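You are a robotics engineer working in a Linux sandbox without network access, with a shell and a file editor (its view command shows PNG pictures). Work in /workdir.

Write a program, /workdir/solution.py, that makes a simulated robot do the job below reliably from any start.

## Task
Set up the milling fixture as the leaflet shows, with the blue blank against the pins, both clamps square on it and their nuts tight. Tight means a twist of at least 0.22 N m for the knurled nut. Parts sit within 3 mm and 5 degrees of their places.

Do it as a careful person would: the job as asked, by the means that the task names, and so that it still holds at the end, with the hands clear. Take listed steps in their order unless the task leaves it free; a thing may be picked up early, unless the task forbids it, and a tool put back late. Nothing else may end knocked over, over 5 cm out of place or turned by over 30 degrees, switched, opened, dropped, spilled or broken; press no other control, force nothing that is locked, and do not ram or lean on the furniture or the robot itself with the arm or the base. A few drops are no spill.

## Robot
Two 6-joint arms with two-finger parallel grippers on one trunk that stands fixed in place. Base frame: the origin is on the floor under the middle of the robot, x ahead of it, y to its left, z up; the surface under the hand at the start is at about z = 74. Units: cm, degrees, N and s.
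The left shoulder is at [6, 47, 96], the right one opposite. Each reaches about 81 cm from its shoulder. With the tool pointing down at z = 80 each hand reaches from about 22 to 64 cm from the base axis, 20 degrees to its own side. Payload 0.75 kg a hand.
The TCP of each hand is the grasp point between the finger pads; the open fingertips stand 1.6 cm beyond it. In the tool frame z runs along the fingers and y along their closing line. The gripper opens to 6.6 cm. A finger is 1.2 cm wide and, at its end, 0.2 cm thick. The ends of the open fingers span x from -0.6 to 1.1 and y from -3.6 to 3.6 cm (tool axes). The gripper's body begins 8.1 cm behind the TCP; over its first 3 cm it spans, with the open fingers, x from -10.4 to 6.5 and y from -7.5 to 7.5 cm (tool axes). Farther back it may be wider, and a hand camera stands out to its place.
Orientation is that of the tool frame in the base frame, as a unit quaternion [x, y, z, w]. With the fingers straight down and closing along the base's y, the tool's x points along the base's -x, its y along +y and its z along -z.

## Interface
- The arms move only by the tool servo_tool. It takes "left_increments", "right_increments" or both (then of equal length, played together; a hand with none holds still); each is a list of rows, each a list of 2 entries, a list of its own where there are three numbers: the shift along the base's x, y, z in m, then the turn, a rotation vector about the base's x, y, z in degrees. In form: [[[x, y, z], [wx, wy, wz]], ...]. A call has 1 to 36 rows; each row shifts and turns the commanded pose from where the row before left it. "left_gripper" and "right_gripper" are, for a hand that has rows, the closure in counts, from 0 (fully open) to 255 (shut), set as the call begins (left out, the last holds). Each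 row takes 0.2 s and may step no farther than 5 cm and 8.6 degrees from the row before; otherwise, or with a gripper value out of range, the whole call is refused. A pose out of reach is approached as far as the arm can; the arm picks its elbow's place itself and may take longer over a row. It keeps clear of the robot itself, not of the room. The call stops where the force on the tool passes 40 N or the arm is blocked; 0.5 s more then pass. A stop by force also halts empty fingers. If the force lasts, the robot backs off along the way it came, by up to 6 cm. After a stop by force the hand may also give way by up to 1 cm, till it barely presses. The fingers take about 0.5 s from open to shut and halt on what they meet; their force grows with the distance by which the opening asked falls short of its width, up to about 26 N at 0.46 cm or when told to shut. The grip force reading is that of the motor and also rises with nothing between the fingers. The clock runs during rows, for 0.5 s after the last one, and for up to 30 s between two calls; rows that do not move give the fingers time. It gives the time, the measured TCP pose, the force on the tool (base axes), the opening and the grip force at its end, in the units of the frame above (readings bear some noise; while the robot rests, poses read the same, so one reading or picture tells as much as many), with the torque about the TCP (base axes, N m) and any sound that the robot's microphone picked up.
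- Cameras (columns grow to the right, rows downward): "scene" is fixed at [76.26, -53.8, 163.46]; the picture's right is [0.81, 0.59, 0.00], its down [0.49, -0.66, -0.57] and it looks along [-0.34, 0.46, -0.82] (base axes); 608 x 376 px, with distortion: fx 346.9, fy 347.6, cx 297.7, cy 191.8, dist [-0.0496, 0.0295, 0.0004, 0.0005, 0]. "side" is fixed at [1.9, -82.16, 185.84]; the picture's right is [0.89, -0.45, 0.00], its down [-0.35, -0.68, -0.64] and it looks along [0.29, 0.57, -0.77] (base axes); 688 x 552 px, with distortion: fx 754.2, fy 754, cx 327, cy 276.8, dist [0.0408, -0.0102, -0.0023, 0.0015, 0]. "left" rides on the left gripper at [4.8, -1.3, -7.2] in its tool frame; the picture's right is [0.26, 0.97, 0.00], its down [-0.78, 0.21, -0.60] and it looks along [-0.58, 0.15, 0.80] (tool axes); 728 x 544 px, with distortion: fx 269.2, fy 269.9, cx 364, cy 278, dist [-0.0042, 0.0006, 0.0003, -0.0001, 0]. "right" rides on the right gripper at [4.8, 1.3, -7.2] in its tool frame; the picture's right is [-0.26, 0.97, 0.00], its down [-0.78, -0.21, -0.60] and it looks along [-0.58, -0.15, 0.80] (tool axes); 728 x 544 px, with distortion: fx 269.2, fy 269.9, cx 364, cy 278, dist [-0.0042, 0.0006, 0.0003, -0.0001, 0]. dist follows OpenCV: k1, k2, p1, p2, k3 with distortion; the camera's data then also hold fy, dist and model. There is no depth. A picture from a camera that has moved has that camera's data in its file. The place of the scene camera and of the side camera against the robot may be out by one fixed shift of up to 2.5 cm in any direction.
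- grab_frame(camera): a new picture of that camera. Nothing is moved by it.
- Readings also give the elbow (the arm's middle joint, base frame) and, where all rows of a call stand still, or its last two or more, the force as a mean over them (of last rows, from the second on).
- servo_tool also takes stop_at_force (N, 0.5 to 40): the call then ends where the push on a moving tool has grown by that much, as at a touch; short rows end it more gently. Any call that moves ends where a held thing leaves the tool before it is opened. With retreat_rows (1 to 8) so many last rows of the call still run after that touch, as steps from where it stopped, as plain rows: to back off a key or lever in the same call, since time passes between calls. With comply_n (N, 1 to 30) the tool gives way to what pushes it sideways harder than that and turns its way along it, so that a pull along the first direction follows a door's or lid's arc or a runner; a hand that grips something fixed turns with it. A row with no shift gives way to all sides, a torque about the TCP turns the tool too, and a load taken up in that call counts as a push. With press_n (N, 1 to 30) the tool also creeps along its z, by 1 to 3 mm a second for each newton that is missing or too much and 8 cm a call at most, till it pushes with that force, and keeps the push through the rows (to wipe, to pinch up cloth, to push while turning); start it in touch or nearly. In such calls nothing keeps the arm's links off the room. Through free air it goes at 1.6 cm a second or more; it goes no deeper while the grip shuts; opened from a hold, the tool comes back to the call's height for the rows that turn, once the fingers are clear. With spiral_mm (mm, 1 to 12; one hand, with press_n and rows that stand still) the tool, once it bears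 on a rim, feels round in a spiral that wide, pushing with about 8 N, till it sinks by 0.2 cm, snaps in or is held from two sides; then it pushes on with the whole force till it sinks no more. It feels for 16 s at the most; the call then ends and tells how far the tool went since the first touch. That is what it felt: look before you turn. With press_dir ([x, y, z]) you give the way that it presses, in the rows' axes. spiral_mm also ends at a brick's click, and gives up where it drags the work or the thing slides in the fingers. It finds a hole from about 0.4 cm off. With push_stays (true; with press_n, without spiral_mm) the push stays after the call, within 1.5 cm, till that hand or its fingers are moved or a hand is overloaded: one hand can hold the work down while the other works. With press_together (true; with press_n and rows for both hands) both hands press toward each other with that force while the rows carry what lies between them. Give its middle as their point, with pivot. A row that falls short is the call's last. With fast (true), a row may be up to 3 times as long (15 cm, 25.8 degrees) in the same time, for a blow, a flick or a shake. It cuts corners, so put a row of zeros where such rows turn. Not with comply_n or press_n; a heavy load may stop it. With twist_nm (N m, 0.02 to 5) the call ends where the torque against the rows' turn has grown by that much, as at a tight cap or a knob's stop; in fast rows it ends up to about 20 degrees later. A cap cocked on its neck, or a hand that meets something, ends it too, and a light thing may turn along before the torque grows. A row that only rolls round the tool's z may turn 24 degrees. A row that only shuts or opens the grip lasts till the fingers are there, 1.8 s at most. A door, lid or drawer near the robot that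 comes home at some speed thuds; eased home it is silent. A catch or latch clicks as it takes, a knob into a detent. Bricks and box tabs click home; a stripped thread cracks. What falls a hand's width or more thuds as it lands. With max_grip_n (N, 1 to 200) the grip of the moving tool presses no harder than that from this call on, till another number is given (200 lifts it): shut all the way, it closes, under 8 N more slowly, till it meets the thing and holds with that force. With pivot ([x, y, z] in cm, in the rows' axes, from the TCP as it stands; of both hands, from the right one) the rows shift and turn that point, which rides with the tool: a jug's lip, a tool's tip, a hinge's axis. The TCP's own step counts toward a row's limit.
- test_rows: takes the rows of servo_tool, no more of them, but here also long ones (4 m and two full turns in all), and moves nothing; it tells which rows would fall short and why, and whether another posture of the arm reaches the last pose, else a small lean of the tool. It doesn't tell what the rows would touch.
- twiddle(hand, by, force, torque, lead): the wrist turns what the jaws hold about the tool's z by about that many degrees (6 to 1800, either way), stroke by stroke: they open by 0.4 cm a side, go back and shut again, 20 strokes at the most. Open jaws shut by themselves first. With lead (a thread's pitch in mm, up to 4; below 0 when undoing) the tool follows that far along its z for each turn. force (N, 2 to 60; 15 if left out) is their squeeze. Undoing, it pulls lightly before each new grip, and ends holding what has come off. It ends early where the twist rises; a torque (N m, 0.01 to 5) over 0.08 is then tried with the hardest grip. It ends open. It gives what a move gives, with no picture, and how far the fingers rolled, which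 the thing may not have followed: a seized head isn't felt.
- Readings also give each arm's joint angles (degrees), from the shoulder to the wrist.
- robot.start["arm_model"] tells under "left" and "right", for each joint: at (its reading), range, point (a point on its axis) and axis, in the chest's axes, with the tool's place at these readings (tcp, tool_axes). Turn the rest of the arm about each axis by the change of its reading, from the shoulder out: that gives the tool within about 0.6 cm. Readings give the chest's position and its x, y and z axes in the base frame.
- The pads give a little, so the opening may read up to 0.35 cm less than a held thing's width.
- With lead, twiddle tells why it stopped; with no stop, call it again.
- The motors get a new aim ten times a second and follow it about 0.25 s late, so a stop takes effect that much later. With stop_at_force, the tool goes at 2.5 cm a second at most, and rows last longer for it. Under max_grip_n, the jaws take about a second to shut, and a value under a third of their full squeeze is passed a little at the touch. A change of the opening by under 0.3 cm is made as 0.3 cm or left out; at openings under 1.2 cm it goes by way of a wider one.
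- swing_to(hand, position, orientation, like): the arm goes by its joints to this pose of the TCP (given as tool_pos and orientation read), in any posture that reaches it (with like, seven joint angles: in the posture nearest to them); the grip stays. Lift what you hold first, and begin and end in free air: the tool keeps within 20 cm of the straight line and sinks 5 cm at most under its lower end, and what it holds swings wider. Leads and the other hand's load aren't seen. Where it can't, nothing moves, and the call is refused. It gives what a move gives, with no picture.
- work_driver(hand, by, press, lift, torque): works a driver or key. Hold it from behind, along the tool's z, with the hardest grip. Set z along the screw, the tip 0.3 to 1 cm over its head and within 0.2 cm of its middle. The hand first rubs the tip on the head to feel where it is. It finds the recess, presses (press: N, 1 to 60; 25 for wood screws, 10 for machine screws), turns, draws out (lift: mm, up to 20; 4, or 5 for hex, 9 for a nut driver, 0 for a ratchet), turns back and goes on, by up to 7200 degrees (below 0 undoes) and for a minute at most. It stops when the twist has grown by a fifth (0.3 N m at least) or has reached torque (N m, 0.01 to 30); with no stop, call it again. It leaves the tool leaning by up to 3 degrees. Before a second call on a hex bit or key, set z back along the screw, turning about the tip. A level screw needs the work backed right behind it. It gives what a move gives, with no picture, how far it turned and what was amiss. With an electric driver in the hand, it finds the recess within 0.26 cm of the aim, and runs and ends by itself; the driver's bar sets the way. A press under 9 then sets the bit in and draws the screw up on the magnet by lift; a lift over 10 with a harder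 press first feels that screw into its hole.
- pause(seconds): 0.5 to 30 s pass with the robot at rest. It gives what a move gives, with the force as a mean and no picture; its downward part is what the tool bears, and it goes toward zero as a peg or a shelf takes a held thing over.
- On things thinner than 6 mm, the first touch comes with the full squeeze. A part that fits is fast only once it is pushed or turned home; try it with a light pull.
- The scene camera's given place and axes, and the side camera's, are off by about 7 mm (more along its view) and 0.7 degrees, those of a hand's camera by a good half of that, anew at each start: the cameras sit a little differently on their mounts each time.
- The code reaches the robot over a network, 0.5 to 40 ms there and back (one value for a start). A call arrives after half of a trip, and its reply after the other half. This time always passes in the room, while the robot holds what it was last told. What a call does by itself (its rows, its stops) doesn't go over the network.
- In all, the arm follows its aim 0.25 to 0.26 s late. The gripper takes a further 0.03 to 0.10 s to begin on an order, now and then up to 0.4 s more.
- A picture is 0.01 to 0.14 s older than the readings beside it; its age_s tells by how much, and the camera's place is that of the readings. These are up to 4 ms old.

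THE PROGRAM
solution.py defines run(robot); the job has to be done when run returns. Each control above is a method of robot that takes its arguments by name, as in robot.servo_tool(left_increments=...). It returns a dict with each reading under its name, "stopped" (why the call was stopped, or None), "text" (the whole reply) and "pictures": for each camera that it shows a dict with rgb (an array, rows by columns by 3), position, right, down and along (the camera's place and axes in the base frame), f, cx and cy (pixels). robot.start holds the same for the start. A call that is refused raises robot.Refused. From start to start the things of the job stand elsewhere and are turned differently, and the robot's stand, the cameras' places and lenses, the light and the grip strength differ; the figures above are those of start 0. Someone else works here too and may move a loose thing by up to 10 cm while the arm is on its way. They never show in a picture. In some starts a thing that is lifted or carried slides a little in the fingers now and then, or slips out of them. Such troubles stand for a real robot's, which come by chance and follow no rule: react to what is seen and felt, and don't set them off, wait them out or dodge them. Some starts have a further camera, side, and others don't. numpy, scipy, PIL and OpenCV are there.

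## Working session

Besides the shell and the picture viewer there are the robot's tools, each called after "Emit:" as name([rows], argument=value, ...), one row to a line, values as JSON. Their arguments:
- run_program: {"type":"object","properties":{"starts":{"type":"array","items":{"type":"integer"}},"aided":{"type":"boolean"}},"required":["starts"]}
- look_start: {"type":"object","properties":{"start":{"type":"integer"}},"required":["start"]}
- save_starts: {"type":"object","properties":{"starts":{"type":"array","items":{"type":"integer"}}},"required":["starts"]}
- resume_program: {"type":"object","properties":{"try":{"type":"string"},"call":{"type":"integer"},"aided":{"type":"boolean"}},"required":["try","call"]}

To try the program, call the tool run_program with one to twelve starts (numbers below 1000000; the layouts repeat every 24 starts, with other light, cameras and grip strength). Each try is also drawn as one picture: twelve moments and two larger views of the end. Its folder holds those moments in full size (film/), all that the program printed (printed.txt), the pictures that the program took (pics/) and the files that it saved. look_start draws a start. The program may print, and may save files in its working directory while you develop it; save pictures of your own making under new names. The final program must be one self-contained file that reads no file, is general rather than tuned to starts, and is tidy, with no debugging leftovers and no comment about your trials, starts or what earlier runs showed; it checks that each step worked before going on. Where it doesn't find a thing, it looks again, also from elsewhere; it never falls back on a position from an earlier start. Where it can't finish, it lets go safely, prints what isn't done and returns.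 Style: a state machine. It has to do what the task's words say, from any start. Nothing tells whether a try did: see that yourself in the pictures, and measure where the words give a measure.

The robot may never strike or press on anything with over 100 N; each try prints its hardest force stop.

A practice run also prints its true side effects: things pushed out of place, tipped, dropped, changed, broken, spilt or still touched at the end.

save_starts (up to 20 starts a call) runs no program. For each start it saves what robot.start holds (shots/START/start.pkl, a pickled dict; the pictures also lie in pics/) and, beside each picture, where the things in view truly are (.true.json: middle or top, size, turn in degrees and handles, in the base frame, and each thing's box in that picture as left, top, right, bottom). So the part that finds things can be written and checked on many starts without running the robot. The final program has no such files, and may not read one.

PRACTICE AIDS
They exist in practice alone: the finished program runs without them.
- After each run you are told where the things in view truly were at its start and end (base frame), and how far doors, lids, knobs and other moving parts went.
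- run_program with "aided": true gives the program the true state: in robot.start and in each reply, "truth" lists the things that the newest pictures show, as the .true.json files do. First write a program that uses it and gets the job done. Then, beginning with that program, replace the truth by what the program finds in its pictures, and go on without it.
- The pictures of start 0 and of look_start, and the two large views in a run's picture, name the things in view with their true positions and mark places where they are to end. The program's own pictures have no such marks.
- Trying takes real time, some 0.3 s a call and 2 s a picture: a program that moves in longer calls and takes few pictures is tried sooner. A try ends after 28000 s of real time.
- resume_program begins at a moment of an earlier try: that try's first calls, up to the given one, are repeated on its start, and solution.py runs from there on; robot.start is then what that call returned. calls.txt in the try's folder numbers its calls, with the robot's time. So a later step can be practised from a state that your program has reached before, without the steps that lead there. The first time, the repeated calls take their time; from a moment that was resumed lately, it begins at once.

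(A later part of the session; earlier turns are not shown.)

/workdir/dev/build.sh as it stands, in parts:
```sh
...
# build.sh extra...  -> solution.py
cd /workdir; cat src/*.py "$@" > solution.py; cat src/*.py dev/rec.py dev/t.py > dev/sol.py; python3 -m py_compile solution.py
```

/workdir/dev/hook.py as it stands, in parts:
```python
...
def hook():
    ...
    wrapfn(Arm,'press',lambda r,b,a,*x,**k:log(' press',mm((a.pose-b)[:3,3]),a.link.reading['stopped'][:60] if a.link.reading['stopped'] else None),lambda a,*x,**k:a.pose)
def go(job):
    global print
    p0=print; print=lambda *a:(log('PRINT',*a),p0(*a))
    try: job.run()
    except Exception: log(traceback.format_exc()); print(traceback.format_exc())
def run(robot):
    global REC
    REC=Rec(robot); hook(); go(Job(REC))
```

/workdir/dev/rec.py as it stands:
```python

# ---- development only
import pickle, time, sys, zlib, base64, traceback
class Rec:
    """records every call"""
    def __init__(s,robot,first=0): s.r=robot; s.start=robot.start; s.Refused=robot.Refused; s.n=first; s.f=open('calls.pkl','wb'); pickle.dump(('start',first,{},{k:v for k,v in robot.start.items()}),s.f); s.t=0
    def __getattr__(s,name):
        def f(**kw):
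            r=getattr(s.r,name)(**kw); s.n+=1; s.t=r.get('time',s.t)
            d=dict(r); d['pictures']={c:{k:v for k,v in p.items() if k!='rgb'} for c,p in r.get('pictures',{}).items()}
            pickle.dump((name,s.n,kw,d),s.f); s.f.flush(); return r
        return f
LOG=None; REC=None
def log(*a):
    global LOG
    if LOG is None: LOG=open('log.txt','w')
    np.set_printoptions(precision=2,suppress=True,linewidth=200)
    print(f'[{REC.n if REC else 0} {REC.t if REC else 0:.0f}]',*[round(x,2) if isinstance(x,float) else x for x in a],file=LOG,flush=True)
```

```bash
cd /workdir; python3 - <<'E'
s=open('dev/hook.py').read()
a=s.index('def go(job):'); b=s.index('def run(robot):')
s=s[:a]+'''def go(job):
    globals()['print']=lambda *a:(log('PRINT',*a),builtins.print(*a))
    try: job.run()
    except Exception as e: log(traceback.format_exc()); builtins.print('CRASH',repr(e)[:100])
'''+s[b:]
open('dev/hook.py','w').write(s)
s=open('dev/rec.py').read()
s=s.replace("import pickle,","import builtins, pickle,").replace("    print(f'[{REC","    builtins.print(f'[{REC")
open('dev/rec.py','w').write(s)
E
cat src/00_head.py src/10_arm.py
```

```text
"""Sets up the milling fixture: rest buttons, locating pins, heel posts, blank, clamps, washers, nuts.

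Lengths are in cm and angles in radians; poses are 4 x 4 matrices in the base frame.
"""
import collections
import enum
import functools
import itertools
import time
from dataclasses import dataclass

import cv2
import numpy as np
from scipy.optimize import least_squares
from scipy.spatial import ConvexHull

cv2.setNumThreads(1)
DEG = np.pi / 180
UP = np.array([0.0, 0.0, 1.0])


class Trouble(Exception):
    """A step did not work as expected."""


# ---------------------------------------------------------------- geometry

def rot(vector):
    return cv2.Rodrigues(np.asarray(vector, float))[0]


def rotvec(matrix):
    return cv2.Rodrigues(np.ascontiguousarray(matrix[:3, :3]))[0].ravel()


def rot_y(angle):
    c, s = np.cos(angle), np.sin(angle)
    return np.array([[c, 0, s], [0, 1, 0], [-s, 0, c]])


def rot_z(angle):
    c, s = np.cos(angle), np.sin(angle)
    return np.array([[c, -s, 0], [s, c, 0], [0, 0, 1]])


def frame(position=(0, 0, 0), rotation=np.eye(3)):
    pose = np.eye(4)
    pose[:3, :3], pose[:3, 3] = rotation, position
    return pose


def inverse(pose):
    return frame(-pose[:3, :3].T @ pose[:3, 3], pose[:3, :3].T)


def carry(pose, points):
    return np.asarray(points, float) @ pose[:3, :3].T + pose[:3, 3]


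def shifted(pose, shift):
    return frame(pose[:3, 3] + shift, pose[:3, :3])


def twist(start, end):
    """The shift and the turn that lead from one pose to another."""
    return np.r_[end[:3, 3] - start[:3, 3], rotvec(end[:3, :3] @ start[:3, :3].T)]


def twisted(pose, step):
    return frame(pose[:3, 3] + step[:3], rot(step[3:]) @ pose[:3, :3])


def tool_frame(position, heading, lean):
    """Fingers down, closing level and across the heading, tips leaning out along the heading."""
    return frame(position, rot_z(heading) @ rot_y(np.pi - lean))


def heading_of(tool):
    return np.arctan2(-tool[0, 1], tool[1, 1])


def from_axes(position, axes):
    u, _, v = np.linalg.svd(np.array(axes, float).T)
    return frame(position, u @ v)


def from_quaternion(position, quaternion):
    *axis, w = quaternion
    size = np.linalg.norm(axis)
    return frame(position, rot(np.array(axis) / max(size, 1e-9) * 2 * np.arctan2(size, w)))


def to_quaternion(pose):
    vector = rotvec(pose)
    angle = np.linalg.norm(vector)
    return [*(vector / max(angle, 1e-9) * np.sin(angle / 2)), np.cos(angle / 2)]


def wrap(angle, period=2 * np.pi):
    return (angle + period / 2) % period - period / 2


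def unit(vector):
    return vector / np.maximum(np.linalg.norm(vector, axis=-1, keepdims=True), 1e-9)


# ---------------------------------------------------------------- arms

UPPER_ARM, FOREARM, HAND = np.array([5.957, 0, 30.007]), 30.0, 19.98
ELBOW_STRAIGHT = np.arctan2(UPPER_ARM[0], UPPER_ARM[2])
JOINT_LOW = np.array([-170, -95, 30, -120, 12, -165]) * DEG
JOINT_HIGH = np.array([170, 66, 165, 120, 120, 165]) * DEG
FULL_OPENING, FINGERTIP = 6.6, np.array([0.38, 0, 1.3])


def chain(shoulder, q):
    """The tool's pose, and a point on and the direction of each joint's axis."""
    base = rot_z(q[0])
    upper = base @ rot_y(q[1])
    fore = upper @ rot_y(q[2])
    rolled = fore @ rot_z(q[3])
    tool = rolled @ rot_y(q[4]) @ rot_z(q[5])
    elbow = shoulder + upper @ UPPER_ARM
    wrist = elbow + fore[:, 2] * FOREARM
    points = np.array([shoulder, shoulder, elbow, wrist, wrist, wrist])
    axes = np.array([UP, base[:, 1], base[:, 1], fore[:, 2], rolled[:, 1], tool[:, 2]])
    return frame(wrist + tool[:, 2] * HAND, tool), points, axes


def jacobian(shoulder, q):
    tool, points, axes = chain(shoulder, q)
    return np.vstack([np.cross(axes, tool[:3, 3] - points).T, axes.T])


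def joints_at(shoulder, pose):
    """The elbow-up joint angles for a tool pose, or None where it is out of reach."""
    wrist = pose[:3, 3] - pose[:3, 2] * HAND - shoulder
    upper = np.linalg.norm(UPPER_ARM)
    cos = (wrist @ wrist - upper ** 2 - FOREARM ** 2) / (2 * upper * FOREARM)
    if abs(cos) > 1:
        return None
    bend, swing = np.arccos(cos), np.arctan2(wrist[1], wrist[0])
    lift = np.arctan2(np.hypot(*wrist[:2]), wrist[2]) - np.arctan2(FOREARM * np.sin(bend), upper + FOREARM * cos)
    m = (rot_z(swing) @ rot_y(lift + bend)).T @ pose[:3, :3]
    return np.array([swing, lift - ELBOW_STRAIGHT, bend + ELBOW_STRAIGHT, np.arctan2(m[1, 2], m[0, 2]),
                     np.arccos(np.clip(m[2, 2], -1, 1)), np.arctan2(m[2, 1], -m[2, 0])])


class Arm:
    """One arm, steered by its joints. It learns how far each soft joint stays behind its command."""

    def __init__(self, link, side):
        self.link, self.side = link, side
        start = link.reading
        model, picture = start["arm_model"][side], start["pictures"][side]
        chest = np.array(start["chest position"])
        self.shoulder = np.round(chest + model["point"][1], 1)
        tool = from_axes(chest + model["tcp"], model["tool_axes"])
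        tool[:3, 3] = start[side + "_tool_pos"]
        self.nominal_mount = inverse(tool) @ camera_pose(picture)
        self.mount = self.nominal_mount.copy()
        self.offsets, self.footing, self.trim = np.zeros(6), np.eye(4), np.zeros(3)
        self.wood = None
        self.aim = tool
        self.in_step = False
        self.load = 0.0
        # Per joint, the lag by its own weight, by friction, by friction under weight, and per kg carried.
        self.lag = np.array([[0, 0.3, 0, 0], [-1.28, 0.18, 0.58, -0.9], [-0.6, 0.3, 0.15, -1.0],
                             [-0.9, 0.15, 0, -2], [-0.6, 0.1, 0, -2], [0, 0.3, 0, 0]]) * DEG
        self.lag_doubt = np.array([np.diag(np.square([0.12, 0.07, 0.07, 0.5]) * DEG ** 2)] * 6)
        self.q = None
        self.update()

    # ----- readings

    def update(self):
        """Merge the rounded readings into one set of joint angles."""
        reading, side = self.link.reading, self.side
        mirror = -1 if side == "left" else 1
        read = np.array(reading[side + "_joint angles"])[[0, 1, 3, 4, 5, 6]] * [mirror, 1, 1, mirror, 1, mirror] * DEG
        tool = from_quaternion(reading[side + "_tool_pos"], reading[side + "_orientation"])
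        weight = 1 / np.r_[[0.008] * 3, [0.04 * DEG] * 3]
        design = np.vstack([jacobian(self.shoulder, read) * weight[:, None], np.eye(6) / (0.03 * DEG)])
        miss = np.r_[twist(chain(self.shoulder, read)[0], tool) * weight, np.zeros(6)]
        self.q = read + np.linalg.lstsq(design, miss, rcond=None)[0]
        self.width = reading[side + "_width"]
        self.torque = reading[side + "_ft_torque"][2]

    def pose_at(self, q):
        return shifted(self.footing @ chain(self.shoulder, q + self.offsets)[0], self.trim)

    @property
    def pose(self):
        return self.pose_at(self.q)

    def solve(self, pose, slack=0.0):
        """The joint readings that put the tool truly at a pose, or None."""
        q = joints_at(self.shoulder, inverse(self.footing) @ shifted(pose, -self.trim))
        if q is None:
            return None
        q = q - self.offsets
        return q if np.all((q > JOINT_LOW - slack) & (q < JOINT_HIGH + slack)) else None

    def need(self, pose, slack=6 * DEG):
        q = self.solve(pose, slack)
        if q is None:
            raise Trouble(f"a pose is out of the {self.side} arm's reach")
        return q

    def bearing(self, position):
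        return np.arctan2(position[1] - self.shoulder[1], position[0] - self.shoulder[0])

    # ----- the lag of the joints

    def levers(self, q, sense):
        tool, points, axes = chain(self.shoulder, q)
        masses = np.array([points[2], points[3], tool[:3, 3] - 11 * tool[:3, 2], tool[:3, 3]])
        lever = -np.cross(axes[None], masses[:, None] - points[None])[..., 2]
        lever[0, 2:] = lever[1, 3:] = 0
        own = np.array([0.9, 0.6, 1.0, 0]) @ lever / [1, 100, 55, 12, 12, 12]
        carried = self.load * lever[3] / [1, 55, 35, 20, 20, 20]
        return np.stack([own, sense, sense * np.abs(own + 0.7 * carried), carried], axis=1)

    def lag_at(self, q, sense):
        return (self.levers(q, sense) * self.lag).sum(axis=1)

    def learn_lag(self, sense, slid):
        seen = joints_at(self.shoulder, self.aim) - self.q
        for j, x in enumerate(self.levers(self.q, sense)):
            if slid[j]:
                spread = self.lag_doubt[j] @ x
                gain = spread / (x @ spread + (0.25 * DEG) ** 2)
                self.lag[j] += gain * np.clip(seen[j] - x @ self.lag[j], -0.8 * DEG, 0.8 * DEG)
                self.lag_doubt[j] -= np.outer(gain, spread)

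    # ----- commands

    def send(self, commands, rest=0, **options):
        """Play commanded joint angles as rows."""
        rows = []
        for q in commands:
            pose = chain(self.shoulder, q)[0]
            step = twist(self.aim, pose)
            count = int(max(np.linalg.norm(step[:3]) / 4.9, np.linalg.norm(step[3:]) / (8.5 * DEG))) + 1
            rows += [[list(step[:3] / count / 100), list(step[3:] / count / DEG)]] * count
            self.aim = pose
        rows += [[[0, 0, 0], [0, 0, 0]]] * rest
        for first in range(0, len(rows), 36):
            reply = self.link.call("servo_tool", **{self.side + "_increments": rows[first:first + 36]}, **options)
            if reply["stopped"]:
                self.aim, self.in_step = chain(self.shoulder, self.q + self.lag_at(self.q, np.zeros(6)))[0], False
                raise Stopped(reply["stopped"])

    def get_in_step(self):
        """Give the arm an absolute command, so that the commanded pose is known again."""
        self.aim = chain(self.shoulder, self.q + self.lag_at(self.q, np.zeros(6)))[0]
        self.link.call("swing_to", hand=self.side, position=list(self.aim[:3, 3]), orientation=to_quaternion(self.aim),
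                       like=list(self.link.reading[self.side + "_joint angles"]))
        self.in_step = True

    def follow(self, path, free=True, **options):
        """Go through joint readings, one a row, each commanded ahead by the lag."""
        if not self.in_step:
            self.get_in_step()
        start, commands, last, sense = self.q, [], self.q, np.zeros(6)
        for q in path:
            moves = np.abs(q - last) > 0.06 * DEG
            sense, last = np.where(moves, np.sign(q - last), sense), np.where(moves, q, last)
            commands.append(q + self.lag_at(q, sense))
        self.send(commands, **options)
        if free:
            self.learn_lag(sense, (self.q - start) * sense > 0.5 * DEG)

    def way(self, start, pose, pace, straight):
        """Joint readings, one a row, that lead from others to a pose: straight for the tool, or even in the joints."""
        first, goal = self.pose_at(start), self.need(pose)
        step = twist(first, pose)
        turn = max(np.linalg.norm(step[3:]), np.abs(goal - start).max())
        rows = max(np.linalg.norm(step[:3]) / pace, turn / (min(pace, 4) * 2 * DEG))
        count = int(rows) + (2 if rows > 0.6 else 1) + (rows > 3)
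        speeds = np.minimum(np.minimum(np.arange(1, count + 1) * 0.55, np.arange(count, 0, -1) * 0.35), 1)
        fractions = np.cumsum(speeds) / speeds.sum()
        if straight:
            return [self.need(twisted(first, step * fraction), 15 * DEG) for fraction in fractions]
        return [start + (goal - start) * fraction for fraction in fractions]

    def swing(self, pose, pace=4.0, **options):
        self.follow(self.way(self.q, pose, pace, False), **options)

    def line(self, pose, pace=1.5, **options):
        self.follow(self.way(self.q, pose, pace, True), **options)

    def raised(self, pose, height, back=0.0):
        """A pose lifted to a height, and drawn toward the shoulder by at least so much or until it is in reach."""
        inward = unit((self.shoulder - pose[:3, 3]) * [1, 1, 0])
        for more in np.arange(0, 12, 0.5):
            result = shifted(pose, max(0, height - pose[2, 3]) * UP + (back + more) * inward)
            if self.solve(result, 3 * DEG) is not None:
                return result
        return shifted(pose, max(0, height - pose[2, 3]) * UP)

    def settle(self, pose, within, tries=2):
        """Aim anew until the fingertips are within so much of their place along each base axis."""
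        for _ in range(tries):
            if np.all(np.abs(carry(pose, FINGERTIP) - carry(self.pose, FINGERTIP)) < within):
                break
            self.follow([self.need(pose)], free=False)

    def opened(self, opening):
        """The option that sets the fingers as a call begins."""
        return {self.side + "_gripper": round(float(np.clip(255 * (1 - opening / FULL_OPENING), 0, 255)))}

    def grip(self, opening):
        self.send([], rest=1, **self.opened(opening))

    def press(self, force, stroke=None, **options):
        """Let the robot push the tool down, then on along a stroke; the commanded pose is then no longer known."""
        rows = [[[0, 0, 0], [0, 0, 0]]] * 2
        if stroke is not None:
            count = int(np.linalg.norm(stroke) / 0.6) + 1
            rows = rows * 3 + [[list(stroke / count / 100), [0, 0, 0]]] * count
        self.in_step = False
        self.link.call("servo_tool", **{self.side + "_increments": rows}, press_n=force, press_dir=[0, 0, -1], **options)

    # ----- the hand's camera

    def adjust(self, errors):
        """Take on the errors of the joints' readings, of the camera's mount and of the shoulder's place."""
        self.offsets, self.mount = errors[:6], twisted(self.nominal_mount, errors[6:12])
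        self.footing = moved(np.eye(4), np.r_[errors[12:], 0], self.shoulder)

    def true_camera(self, nominal):
        return self.pose_at(joints_at(self.shoulder, nominal @ inverse(self.nominal_mount))) @ self.mount

    def look(self):
        time.sleep(0.25)
        view = View(self.link.picture(self.side))
        view.arm, view.opening = self, self.width
        return self.place(view)

    def place(self, view):
        """Give a picture the pose that the best known errors imply."""
        view.pose = self.true_camera(view.nominal)
        view.tool = view.pose @ inverse(self.mount)
        view.fingers = fingers_at(view.tool, view.opening)
        return view


class Stopped(Trouble):
    """A move ended early."""


class Link:
    """Passes calls to the robot and keeps both arms' readings fresh."""

    def __init__(self, robot):
        self.robot, self.reading = robot, robot.start
        self.arms = {side: Arm(self, side) for side in ("left", "right")}

    def call(self, name, **arguments):
        try:
            self.reading = getattr(self.robot, name)(**arguments)
        except self.robot.Refused as refusal:
            raise Trouble(f"{name} was refused: {refusal}") from refusal
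        for arm in self.arms.values():
            arm.update()
        return self.reading

    def picture(self, camera):
        return self.robot.grab_frame(camera=camera)["pictures"][camera]
```

```bash
cd /workdir; cat src/55_handle.py src/57_screw.py
```

```text
# ---------------------------------------------------------------- handling

HOVER = 3.2
ROUTES = ((13.5, 0), (16, 0), (14, 6), (18, 6), (16, 13), (21, 13))


class Hand:
    """An arm at work in the world, and the part that it holds."""

    def __init__(self, arm, world):
        self.arm, self.world = arm, world
        self.part = self.grasp = None

    @property
    def held_pose(self):
        return self.arm.pose @ self.grasp

    def clearance(self, path):
        """The least gap between the hand, with what it holds, and everything else."""
        tools = [self.arm.pose_at(q) for q in path]
        around = Surroundings(self.world.bodies(self.part), tools[0][:3, 3], np.inf)
        gaps = [around.hand_gap(tool, self.arm.width) for tool in tools]
        if self.part:
            gaps += [around.gap(self.part.shape, tool @ self.grasp) for tool in tools]
        return min(*gaps, *[tool[2, 3] - self.world.bench - 9 for tool in tools])

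    def travel(self, goal, **options):
        """Go up, over everything and down to a pose."""
        arm, routes = self.arm, []
        arm.trim = np.zeros(3)
        for height, back in ROUTES:
            height += self.world.bench
            corners = [arm.raised(arm.pose, height), arm.raised(arm.pose, height, back),
                       arm.raised(goal, height, back), arm.raised(goal, height), goal]
            path, last, gap = [arm.q], arm.pose, 0
            for leg, corner in enumerate(corners):
                if leg in (2, 4) or np.abs(twist(last, corner)).max() > 0.3:
                    rows = arm.way(path[-1], corner, 4.0 if leg == 2 else 3.0, leg != 2)
                    gap = self.clearance(rows) if leg == 2 else gap
                    path, last = path + rows, corner
            routes.append((gap, path[1:]))
            if gap > 1.6:
                break
        arm.follow(max(routes, key=lambda route: route[0])[1], **options)

    def lift(self, height):
        arm = self.arm
        arm.line(arm.raised(arm.pose, min(arm.pose[2, 3] + height, self.world.bench + 17)), free=False)

    def park(self):
        parked = posted(self.arm, PARKED)
        if np.linalg.norm(self.arm.pose[:3, 3] - parked[:3, 3]) > 3:
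            self.travel(parked)

    def look(self, target):
        """A picture; where it shows the plate, the arm's place is corrected by it near a target point."""
        view = self.arm.look()
        if np.linalg.norm(target - self.world.plate[:3, 3]) < 14:
            found = sight_plate(view, self.world.plate, view.pose, 7, (0.15, 0.3 * DEG))
            if found is not None:
                self.arm.trim = self.arm.trim + carry(found[0] @ inverse(view.pose), target) - target
        return self.arm.place(view)

    def take(self, part, tool):
        """Go down round a part and grip it."""
        arm = self.arm
        arm.line(tool, 1.0)
        arm.settle(tool, 0.13)
        arm.grip(0)
        self.part, self.grasp = part, inverse(arm.pose) @ part.pose
        self.grasp[1, 3] -= carry(self.grasp, part.shape.middle)[1]
        if not self.holds():
            raise Trouble(f"the fingers missed the {part.kind}")
        arm.load = MASSES.get(part.kind, 0.02)

    def holds(self):
        return self.part is not None and -0.45 < self.arm.width - WIDTHS[self.part.kind] < 0.25

    def let_go(self, opening):
        self.arm.grip(opening)
        self.part, self.arm.load = None, 0.0

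    def measure_grasp(self, view):
        """See how the part sits between the fingers."""
        if not self.holds():
            raise Trouble(f"the {self.part.kind} has left the fingers")
        shape, bodies = self.part.shape, self.world.bodies(self.part)
        axes, pinch = np.kron(np.eye(2), view.tool[:3, :3].T), carry(view.tool, FINGERTIP)
        sliding = axes[[0, 2, 4]] * np.array([0.4, 0.4, 9 * DEG])[:, None]
        seating = axes * np.array([0.3, 0.06, 0.3, 1 * DEG, 5 * DEG, 1 * DEG])[:, None]
        pose, support = fit_shape(shape, view.tool @ self.grasp, [view], sliding, seating, bodies, pinch)
        if support < 0.4:
            start = search(shape, view.tool @ self.grasp, [view], 3 * sliding, bodies, pinch)
            far, far_support = fit_shape(shape, start, [view], sliding, seating, bodies, pinch)
            if far_support > support + 0.12 and shape.distance(carry(inverse(far), pinch)) < 0.3:
                pose, support = far, far_support
        if support < 0.2:
            raise Trouble(f"the {self.part.kind} is not seen between the fingers")
        self.grasp = inverse(view.tool) @ pose

    def tool_for(self, pose, like):
        """The tool's pose, near a given one, that brings the held part to a pose."""
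        now = inverse(pose) @ like @ self.grasp
        turn = np.arctan2(now[1, 0] - now[0, 1], now[0, 0] + now[1, 1])
        if self.part.kind in PERIODS:
            turn -= wrap(turn, PERIODS[self.part.kind])
        return pose @ frame(rotation=rot_z(turn)) @ inverse(self.grasp)

    def bring(self, pose, pace=0.8, free=False):
        self.arm.line(self.tool_for(pose, self.arm.pose), pace, free=free)

    def align(self, pose):
        """Look, and correct the held part's pose in free air."""
        self.measure_grasp(self.look(pose[:3, 3]))
        tool = self.tool_for(pose, self.arm.pose)
        if np.abs(twist(self.arm.pose, tool) / np.repeat([0.3, 2 * DEG], 3)).max() > 1:
            self.arm.line(tool, 0.8)
        self.arm.settle(tool, [0.07, 0.07, 0.25])

    def above(self, place):
        return self.held_pose[2, 3] - place.pose[2, 3]

    def enter(self, place):
        """Get the held part into its hole or over its stud: by aim, and failing that by feel."""
        kind, over = self.part.kind, shifted(place.pose, (place.entry + 0.8) * UP)
        for attempt in range(4):
            self.align(over)
            self.bring(shifted(place.pose, (place.entry - 0.55) * UP), 0.5)
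            if not self.has_entered(place, 0.25) and (attempt > 1 or kind == "washer"):
                self.arm.press(5, spiral_mm=4)
            if self.has_entered(place, 0.25):
                self.measure_grasp(self.look(place.pose[:3, 3]))
                off = np.linalg.norm((self.held_pose - place.pose)[:2, 3])
                if self.has_entered(place, 0.15) and off < (0.13 if kind == "nut" else 0.5):
                    return
            self.arm.line(shifted(self.arm.pose, (place.entry + 0.8 - self.above(place)) * UP), free=False)
        raise Trouble(f"the {kind} did not go in")

    def has_entered(self, place, depth):
        """Whether the held part is in by some depth; a nut is only to rest on its stud's end."""
        return self.part.kind == "nut" or self.above(place) < place.entry - depth

    def lay(self, pose, exactly):
        """Lower the held part until it bears on what is under it."""
        if exactly:
            self.bring(shifted(pose, 0.4 * UP))
            self.arm.settle(self.tool_for(shifted(pose, 0.4 * UP), self.arm.pose), [0.12, 0.12, 0.4])
        self.arm.load = 0.0
        self.bring(shifted(pose, -(0.1 if exactly else 0.3) * UP), 0.5)

    def set_down(self, spots):
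        """Lower the held part onto the first free spot that the arm reaches, and let it go."""
        arm, part = self.arm, self.part
        for spot, lean in itertools.product(spots, (0, 25 * DEG)):
            tool = tool_frame(spot, arm.bearing(spot), lean)
            lowest = min(carry(pose, shape.corners)[:, 2].min()
                         for shape, pose in [(part.shape, tool @ self.grasp), *fingers_at(tool, arm.width)])
            tool = shifted(tool, (spot[2] - lowest) * UP)
            around = Surroundings(self.world.bodies(part), spot)
            if strain(arm, tool) < 2 and min(around.hand_gap(tool, arm.width + 1),
                                             around.gap(part.shape, tool @ self.grasp)) > 1:
                self.travel(shifted(tool, HOVER * UP))
                arm.line(tool, 0.8, free=False)
                break
        part.pose = self.held_pose
        self.let_go(arm.width + 1)
        self.lift(HOVER)

# ---------------------------------------------------------------- screwing

STROKE_STEP, NUT_OPENING, PITCH = 7.5 * DEG, 4.2, 0.125
TIGHT = 0.26  # N m, with a margin over the 0.22 that the job asks for


class Wrench:
    """One arm's hold on a nut, and the longest range of headings through which it turns clockwise about the stud."""

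    def __init__(self, world, arm, nut, place, hold):
        self.arm, self.hold = arm, hold
        self.seat, self.height = place.pose[:3, 3], place.entry
        around = Surroundings(world.bodies(nut), self.seat)
        runs, last = [[]], None
        for heading in arm.bearing(self.seat) - np.arange(-20, 21) * STROKE_STEP:
            q = arm.solve(self.tool(heading), -2 * DEG)
            fine = q is not None and around.hand_gap(self.tool(heading, self.height), NUT_OPENING) > 0.3
            if not fine or (last is not None and np.abs(q - last).max() > 22 * DEG):
                runs.append([])
            if fine:
                runs[-1].append(heading)
            last = q
        self.headings = np.array(max(runs, key=len))

    def tool(self, heading, sink=0.0):
        return frame(self.seat + (self.height - sink) * UP, rot_z(heading)) @ inverse(self.hold)

    @property
    def heading(self):
        bearing = self.arm.bearing(self.seat)
        return bearing + wrap(heading_of(self.arm.pose) - bearing)

    def middle(self, count):
        """So many headings from the middle of the range."""
        return self.headings[max(0, (len(self.headings) - count) // 2):][:count]

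    def turn(self, heading, sink=0.0, **options):
        """Turn about the stud to a heading; tells whether the turn went through."""
        count = int(abs(heading - self.heading) / STROKE_STEP) + 1
        path = [self.arm.need(self.tool(step, sink)) for step in np.linspace(self.heading, heading, count + 1)[1:]]
        try:
            self.arm.follow(path, free=False, **options)
        except Stopped:
            return False
        return True

    def go_back(self, heading):
        self.arm.grip(NUT_OPENING)
        if not self.turn(heading):
            raise Trouble("the open fingers met something by the nut")

    def grip(self, heading):
        self.arm.settle(self.tool(heading), [0.12, 0.12, 0.2])
        self.arm.grip(0)
        if abs(self.arm.width - WIDTHS["nut"]) > 0.4:
            raise Trouble("the fingers missed the nut")

    def short_stroke(self, heading):
        """The torques that the wrist reads over a stroke too short for the nut to work out of the fingers."""
        torques = []
        for step in (8, 16, 24):
            if self.turn(heading - step * DEG):
                torques.append(self.arm.torque)
        return torques or [0.0]

    def pull_up(self):
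        """Work the nut tight, till the pads slip on its knurl; gives the highest twist beyond the wrist's friction."""
        starts = self.middle(8)[:4]
        self.go_back(starts[0])
        idle, most = np.mean(self.short_stroke(starts[0])), 0.0
        for count in range(10):
            start = starts[count % len(starts)]
            self.go_back(start)
            self.grip(start)
            most = max(most, max(self.short_stroke(start)) - idle)
            if (count >= 1 and most < 0.12) or (count >= 4 and most > TIGHT):
                break
        return most
```

```bash
cd /workdir; cat src/60_job.py; cat dev/dry.py
```

```text
# ---------------------------------------------------------------- the job

class State(enum.Enum):
    SURVEY = enum.auto()
    CHOOSE = enum.auto()
    SEARCH = enum.auto()
    DRAG = enum.auto()
    PICK = enum.auto()
    PLACE = enum.auto()
    THREAD = enum.auto()
    TIGHTEN = enum.auto()
    CHECK = enum.auto()
    INSPECT = enum.auto()
    RECOVER = enum.auto()
    FINISH = enum.auto()
    DONE = enum.auto()


class Job:
    """The state machine; each state is a method that gives the next state."""

    PATIENCE = 26
    SEEN = 0.36

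    def __init__(self, robot):
        self.link = Link(robot)
        self.arms = list(self.link.arms.values())
        self.world = self.hand = self.part = self.plan = self.left_in = self.lost = None
        self.hands, self.steps, self.seated, self.tight, self.phantoms = {}, [], [], [], []
        self.rounds, self.troubles = collections.Counter(), collections.Counter()
        self.state = State.SURVEY

    def run(self):
        while self.state is not State.DONE:
            if self.state in (State.CHOOSE, State.RECOVER):
                self.rounds[len(self.seated)] += 1
                if self.rounds[len(self.seated)] > self.PATIENCE:
                    self.state = State.FINISH
            try:
                self.state = getattr(self, self.state.name.lower())()
            except Trouble as trouble:
                print(f"{self.state.name.lower()}: {trouble}")
                self.troubles[self.part] += 1
                self.state = State.DONE if self.state is State.FINISH else State.RECOVER

    # ----- helpers

    @property
    def step(self):
        return self.steps[len(self.seated)]

    def loose(self, *kinds):
        return [part for part in self.world.of_kind(*kinds) if part not in self.seated]

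    def goal_of(self, part):
        return next(place for kind, place in self.steps[len(self.seated):] if kind == part.kind)

    def use(self, arm):
        """Make one hand the working one, with the other out of its way."""
        for other in self.hands.values():
            if other.arm is not arm:
                other.park()
        self.hand = self.hands[arm]
        return self.hand

    def doubts(self, thing):
        """How often a thing was looked for in vain at this place."""
        return sum(other.kind == thing.kind and overlap(thing, other) for other in self.phantoms)

    def take_stock(self, views, kinds):
        """Find anew the things of some kinds that are not yet in their places."""
        world = self.world
        world.things = [thing for thing in world.things if thing not in self.loose(*kinds)]
        for kind, count in COUNTS.items():
            missing = count - len(world.of_kind(kind))
            if missing and kind in kinds:
                found = find(world, views, kind, np.array([55, 0, world.bench]), (33, 59))
                world.things += sorted(found, key=self.doubts)[:missing]

    def views_of(self, spot):
        """Pictures of a spot from three sides."""
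        hand, views = self.use(min(self.arms, key=lambda arm: np.linalg.norm(arm.shoulder - spot))), []
        for swivel in (0, 35, -35):
            heading = hand.arm.bearing(spot) + swivel * DEG
            tool = view_pose(hand.arm, spot, 24, heading, 5 * DEG, self.world.bench + 14)
            if tool is not None:
                hand.travel(tool)
                views.append(hand.look(spot))
        return views

    def lose(self, part):
        self.lost = part
        self.world.things.remove(part)
        return State.SEARCH

    def look_again(self, part):
        """Fit a resting part in a close picture; gives how it has moved, or None where it is not there."""
        before, view = part.pose, self.hand.look(part.middle)
        if fit_resting(part, [view], self.world.bodies(part), 0.9, min(0.25, 0.8 / part.shape.radius)) > 0.27:
            return part.pose @ inverse(before)
        self.phantoms.append(Thing(part.kind, before))
        return None

    # ----- states

    def survey(self):
        """Calibrate both arms on the plate and look over the bench."""
        survey, views = Survey(self.arms, BENCH), []
        for arm in self.arms:
            arm.swing(posted(arm, PARKED))
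        for arm in self.arms:
            views += calibrate(arm, survey) + scan(arm, LOOKOUTS[1:])
        self.world = World(survey.plate)
        for arm in self.arms:
            arm.wood = wood_colour([arm.place(view) for view in views if view.arm is arm], self.world.bench)
        self.world.outline = bench_outline(self.world, views)
        self.hands = {arm: Hand(arm, self.world) for arm in self.arms}
        self.steps = leaflet_steps(survey.plate)
        self.take_stock(views, COUNTS)
        return State.CHOOSE

    def choose(self):
        """Pick the part for the leaflet's next step, or one that is in its way, and plan how to move it."""
        if len(self.seated) == len(self.steps):
            return State.INSPECT
        kind, place = self.step
        room = [Thing(kind, shifted(place.pose, rise * UP)) for rise in (0, place.entry)]
        parts = [part for part in self.loose(*HEIGHTS) if any(overlap(part, taken) for taken in room)]
        if parts and kind == parts[0].kind == "nut" and on_axis(parts[0], place):
            self.part = parts[0]
            return State.TIGHTEN
        parts = parts or self.loose(kind)
        if not parts:
            return State.SEARCH
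        parts.sort(key=lambda part: np.linalg.norm(part.middle - place.pose[:3, 3])
                   + 60 * (part.kind in PEGS and not is_upright(part.pose)) + 50 * (self.troubles[part] // 2))
        for self.part in parts:
            self.plan = plan_carry(self.world, self.arms, self.part, self.goal_of(self.part), direct=self.part.kind == kind)
            if self.part.kind in PERIODS and (self.plan is None or self.plan.cost > 14):
                self.plan = plan_drag(self.world, self.arms, self.part) or self.plan
            if self.plan:
                return State.PICK if isinstance(self.plan, Carry) else State.DRAG
        print(f"choose: no hand can get at the {self.part.kind}")
        self.rounds[len(self.seated)] += 4
        self.phantoms.append(Thing(self.part.kind, self.part.pose))
        return self.lose(self.part)

    def search(self):
        """Look for a missing part: first near where it was lost, then all over the bench."""
        kind, views, lost, self.lost = self.step[0], [], self.lost, None
        if lost:
            kind, spot = lost.kind, np.r_[lost.middle[:2], self.world.bench]
            views = self.views_of(spot)
            found = find(self.world, views, kind, spot, (15, 15)) if views else []
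            if found and self.doubts(min(found, key=self.doubts)) < 2:
                self.world.things.append(min(found, key=self.doubts))
                return State.CHOOSE
        for arm in self.arms:
            self.use(arm).travel(posted(arm, LOOKOUTS[0]))
            views += [arm.look(), *scan(arm, LOOKOUTS[1:])]
        self.take_stock(views, ("stand", "board", kind))
        if not self.loose(kind):
            self.take_stock(views, COUNTS)
        if not self.loose(kind):
            self.rounds[len(self.seated)] += 5
            raise Trouble(f"no {kind} is to be seen")
        return State.CHOOSE

    def drag(self):
        """Draw a part in with the shut fingertips on its top."""
        plan, part = self.plan, self.part
        hand, before = self.use(plan.arm), part.middle
        hand.travel(shifted(plan.start, HOVER * UP), **plan.arm.opened(0))
        change = self.look_again(part)
        if change is None:
            return self.lose(part)
        if np.linalg.norm(part.middle - before) > 0.8:
            return State.CHOOSE
        plan.arm.line(shifted(plan.start, carry(change, plan.start[:3, 3]) - plan.start[:3, 3]), 1.0, free=False)
        plan.arm.press(6, 1.2 * plan.stroke)
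        hand.lift(HOVER)
        part.pose = change @ plan.result
        return self.lose(part)

    def pick(self):
        """Go over the part, see that it is still there, and take it."""
        plan, part = self.plan, self.part
        hand, before = self.use(plan.arm), part.middle
        hand.travel(shifted(plan.pick, HOVER * UP), **plan.arm.opened(plan.opening))
        change = self.look_again(part)
        if change is None:
            return self.lose(part)
        tool = change @ plan.pick
        if np.linalg.norm(part.middle - before) > 0.8 or plan.arm.solve(tool, 3 * DEG) is None:
            return State.CHOOSE
        hand.take(part, tool)
        hand.lift(HOVER)
        return State.PLACE

    def place(self):
        """Bring the held part to its place, and let it go there."""
        hand, place, kind = self.hand, self.plan.place, self.part.kind
        self.left_in, final = place, place is self.step[1]
        aside = place.pose[:3, :3] @ [0.4, -0.4, 0] if final and kind == "blank" else np.zeros(3)
        over = shifted(place.pose, aside + (place.entry + (1.3 if place.entry else 2.3)) * UP)
        hand.travel(hand.tool_for(over, self.plan.drop))
        if place.entry:
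            hand.enter(place)
        else:
            hand.align(shifted(over, -0.5 * UP))
        if kind == "nut" and final:
            return State.THREAD
        if not place.release:
            hand.lay(shifted(place.pose, aside), final)
            if aside.any():
                hand.bring(shifted(place.pose, -0.8 * aside - 0.1 * UP), 0.4)
                hand.arm.get_in_step()
        elif hand.above(place) > place.release + 0.35:
            hand.bring(shifted(place.pose, place.release * UP))
        self.part.pose = place.pose
        hand.let_go(self.plan.leaving)
        hand.lift(HOVER)
        return State.CHECK

    def thread(self):
        """Start the held nut on its thread."""
        hand, place, nut = self.hand, self.step[1], self.part
        arm, nut.pose = hand.arm, hand.held_pose
        hold = inverse(arm.pose) @ frame(nut.pose[:3, 3], rot_z(heading_of(arm.pose)))
        wrench = Wrench(self.world, arm, nut, place, hold)
        wrench.height = hand.above(place)
        try:
            wrench.turn(max(wrench.heading - 60 * DEG, wrench.headings.min(initial=wrench.heading - 10 * DEG)), 0.15)
        finally:
            hand.let_go(NUT_OPENING)
        hand.lift(HOVER)
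        return State.CHECK

    def tighten(self):
        """Run the nut down its stud, stroke by stroke, and pull it up tight."""
        nut, place = self.part, self.step[1]
        ways = [(Wrench(self.world, arm, nut, place, hold.pose), hold.cost) for arm in self.arms for hold in holds_of("nut")]
        wrench = max(ways, key=lambda way: min(len(way[0].headings), 30) - 6 * way[1])[0]
        if len(wrench.headings) < 5:
            raise Trouble("no hand can turn the nut")
        arm, hand, turned = wrench.arm, self.use(wrench.arm), 0.0
        wrench.height = nut.pose[2, 3] - place.pose[2, 3]
        hand.travel(shifted(wrench.tool(wrench.headings[0]), HOVER * UP), **arm.opened(NUT_OPENING))
        arm.line(wrench.tool(wrench.headings[0]), 1.0)
        try:
            while nut not in self.tight and turned < (3 if wrench.height > 0.62 else 10) * 2 * np.pi:
                low = wrench.height < 0.22
                first, last = wrench.middle(13 if low else 99)[[0, -1]]
                wrench.go_back(first)
                if fit_placed(nut, place, [hand.look(wrench.seat)], self.world.bodies(nut)) > self.SEEN:
                    wrench.height = nut.pose[2, 3] - place.pose[2, 3]
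                wrench.grip(first)
                free = wrench.turn(last, 0.1, twist_nm=0.15 if low else 0.25) and arm.torque < 0.27
                turned += first - last
                wrench.height = max(0.0, wrench.height - PITCH * (first - last) / (2 * np.pi))
                if not free and wrench.pull_up() > TIGHT:
                    self.tight.append(nut)
        finally:
            nut.pose = shifted(place.pose, wrench.height * UP)
            hand.let_go(NUT_OPENING)
        hand.lift(HOVER)
        if nut not in self.tight and wrench.height > 0.62:
            print("tighten: the nut has not caught its thread")
            self.plan = plan_carry(self.world, self.arms, nut, place)
            return State.PICK if self.plan else State.CHOOSE
        self.left_in = place
        return State.CHECK

    def check(self):
        """See whether the part rests where it was put, if need be from more sides."""
        part, place = self.part, self.left_in
        final, spot, bodies = place is self.step[1], place.pose[:3, 3], self.world.bodies(self.part)
        if not final and not place.entry:
            return self.lose(part) if self.look_again(part) is None else State.CHOOSE
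        riding = part.kind == "nut" and part not in self.tight
        seen = fit_placed(part, place, [self.hand.look(spot)], bodies) > self.SEEN
        if not seen or not (riding or sits(part, place)):
            seen = fit_placed(part, place, self.views_of(spot), bodies) > self.SEEN
        if not seen:
            print(f"check: the {part.kind} is not where it was put")
            return self.lose(part)
        if not riding:
            if not sits(part, place):
                self.tight = [nut for nut in self.tight if nut is not part]
                raise Trouble(f"the {part.kind} does not sit in its place")
            part.pose = place.pose if place.release else part.pose
            self.seated += [part] if final else []
        return State.CHOOSE

    def inspect(self):
        """See that the blank and the clamps have kept their places while the nuts were tightened."""
        views = self.views_of(self.world.plate[:3, 3] + 2 * UP)
        for part, (kind, place) in zip(self.seated, self.steps):
            if kind in PERIODS:
                if fit_placed(part, place, views, self.world.bodies(part)) < self.SEEN or not sits(part, place, 1.4):
                    print(f"not done: a {kind} has not kept its place")
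        return State.FINISH

    def recover(self):
        """After any trouble: get the hand clear, then go on with the part if it is still held, or look for it."""
        hand = self.hand
        if hand is None:
            return State.CHOOSE if self.steps else State.SURVEY
        part = hand.part
        hand.arm.get_in_step()
        if not hand.holds():
            if part:
                part.pose = hand.held_pose
                hand.let_go(max(hand.arm.width + 1, self.plan.leaving))
            hand.lift(HOVER)
            return self.lose(part) if part else State.CHOOSE
        hand.lift(HOVER)
        if self.troubles[part] % 4:
            hand.measure_grasp(hand.look(hand.held_pose[:3, 3]))
            part.pose = hand.held_pose
            direct = part.kind == self.step[0] and self.troubles[part] % 4 < 3
            plan = plan_carry(self.world, self.arms, part, self.goal_of(part), (hand.arm, Hold(hand.grasp, 0)), direct)
            if plan:
                self.plan = plan
                return State.PLACE
        hand.set_down(central_spots(self.world, self.arms))
        return self.lose(part)

    def finish(self):
        """Put down what is held, take the hands away and tell what is not done."""
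        if not self.steps:
            print("not done: the plate was not found, so no part is in its place")
        for kind, _ in self.steps[len(self.seated):]:
            print(f"not done: a {kind} is not in its place")
        for hand in self.hands.values():
            if hand.part:
                hand.set_down(central_spots(self.world, self.arms))
            hand.park()
        return State.DONE


def run(robot):
    Job(robot).run()
# dry run: kinematic fake robot, vision stubbed -> catches code errors and shows plans
import sys,os,glob,pickle; os.makedirs('/tmp/dry',exist_ok=True); os.chdir('/tmp/dry')
src=open('/workdir/solution.py').read()
import types; M=types.ModuleType('solm'); sys.modules['solm']=M; exec(compile(src,'/workdir/solution.py','exec'),M.__dict__)
from solm import *
import numpy as np
def dry(run):
    link,survey,views=M.load(open(sorted(glob.glob(f'/workdir/runs/{run}/state_*.pkz'))[0],'rb').read())
    pl,out,th=pickle.load(open(f'/workdir/dev/w/w_{run}.pkl','rb')); W=World(pl); W.outline=out; W.things=[Thing(*t) for t in th]
    class R: n=0; t=0
    for a in link.arms.values(): a.torque=0
    M.REC=R
    job=Job.__new__(Job); init=Link; M.Link=lambda r:link; job.__init__(None); M.Link=init
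    job.world=W; job.hands={a:Hand(a,W) for a in job.arms}; job.steps=leaflet_steps(pl); job.state=State.CHOOSE
    def follow(a,path,free=True,**o):
        R.n+=1; R.t+=.2*len(path)+.5; a.q=path[-1]; a.in_step=True
        if a.side+'_gripper' in o: a.width=6.6*(1-o[a.side+'_gripper']/255)
        if o.get('twist_nm',1)<.2: a.in_step=False; raise Stopped('twist')
    Arm.follow=follow
    def grip(a,w): a.width=max(w,WIDTHS[job.part.kind]-.15); R.t+=1
    Arm.grip=grip; Arm.get_in_step=lambda a:None; Wrench.pull_up=lambda w:out.append(f'[{w.arm.side[0]}{len(w.headings)*7.5:.0f}]') or 1; Arm.press=lambda *a,**k:None
    Hand.look=lambda h,t:None; Hand.measure_grasp=lambda h,v:None; Job.look_again=lambda j,p:np.eye(4)
    def fp(p,pl,v,b):
        if p.kind!='nut' or p in job.tight: p.pose=pl.pose
        elif job.state is State.CHECK: p.pose=shifted(pl.pose,.8*UP)
        else: return 0
        return 1
    M.fit_placed=fp
    M.print=lambda *a:out.append('!'+a[0][8:]) if not a[0].startswith('not done') and '!'+a[0][8:] not in out else None
    def search(j): W.things.append(j.part); return State.CHOOSE
    Job.search=search; M.save=lambda j:None
    ch=Job.choose; out=[]
    def choose(j):
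        r=ch(j)
        if R.t>3000: return State.DONE
        if r is State.PICK: p=j.plan; out.append(f"{j.part.kind[:2]}{p.arm.side[0].upper()}{np.arctan2(-p.pick[2,0],-p.pick[2,2])/DEG:.0f}"+(f'({p.cost:.0f})' if p.cost>4 else '')+('' if p.place is j.step[1] else '>h' if p.place.entry else '>f'))
        if r is State.DRAG: out.append(f'drag{np.linalg.norm(j.plan.stroke):.0f}({j.plan.cost:.0f})')
        return r
    Job.choose=choose; cl=Hand.clearance; gaps=[]
    t0=time.time(); job.run(); Job.choose=ch
    print(run,f'{time.time()-t0:.0f}s sim {R.t:.0f}',' '.join(out),flush=True)
for r in sys.argv[1:]: dry(r)
```

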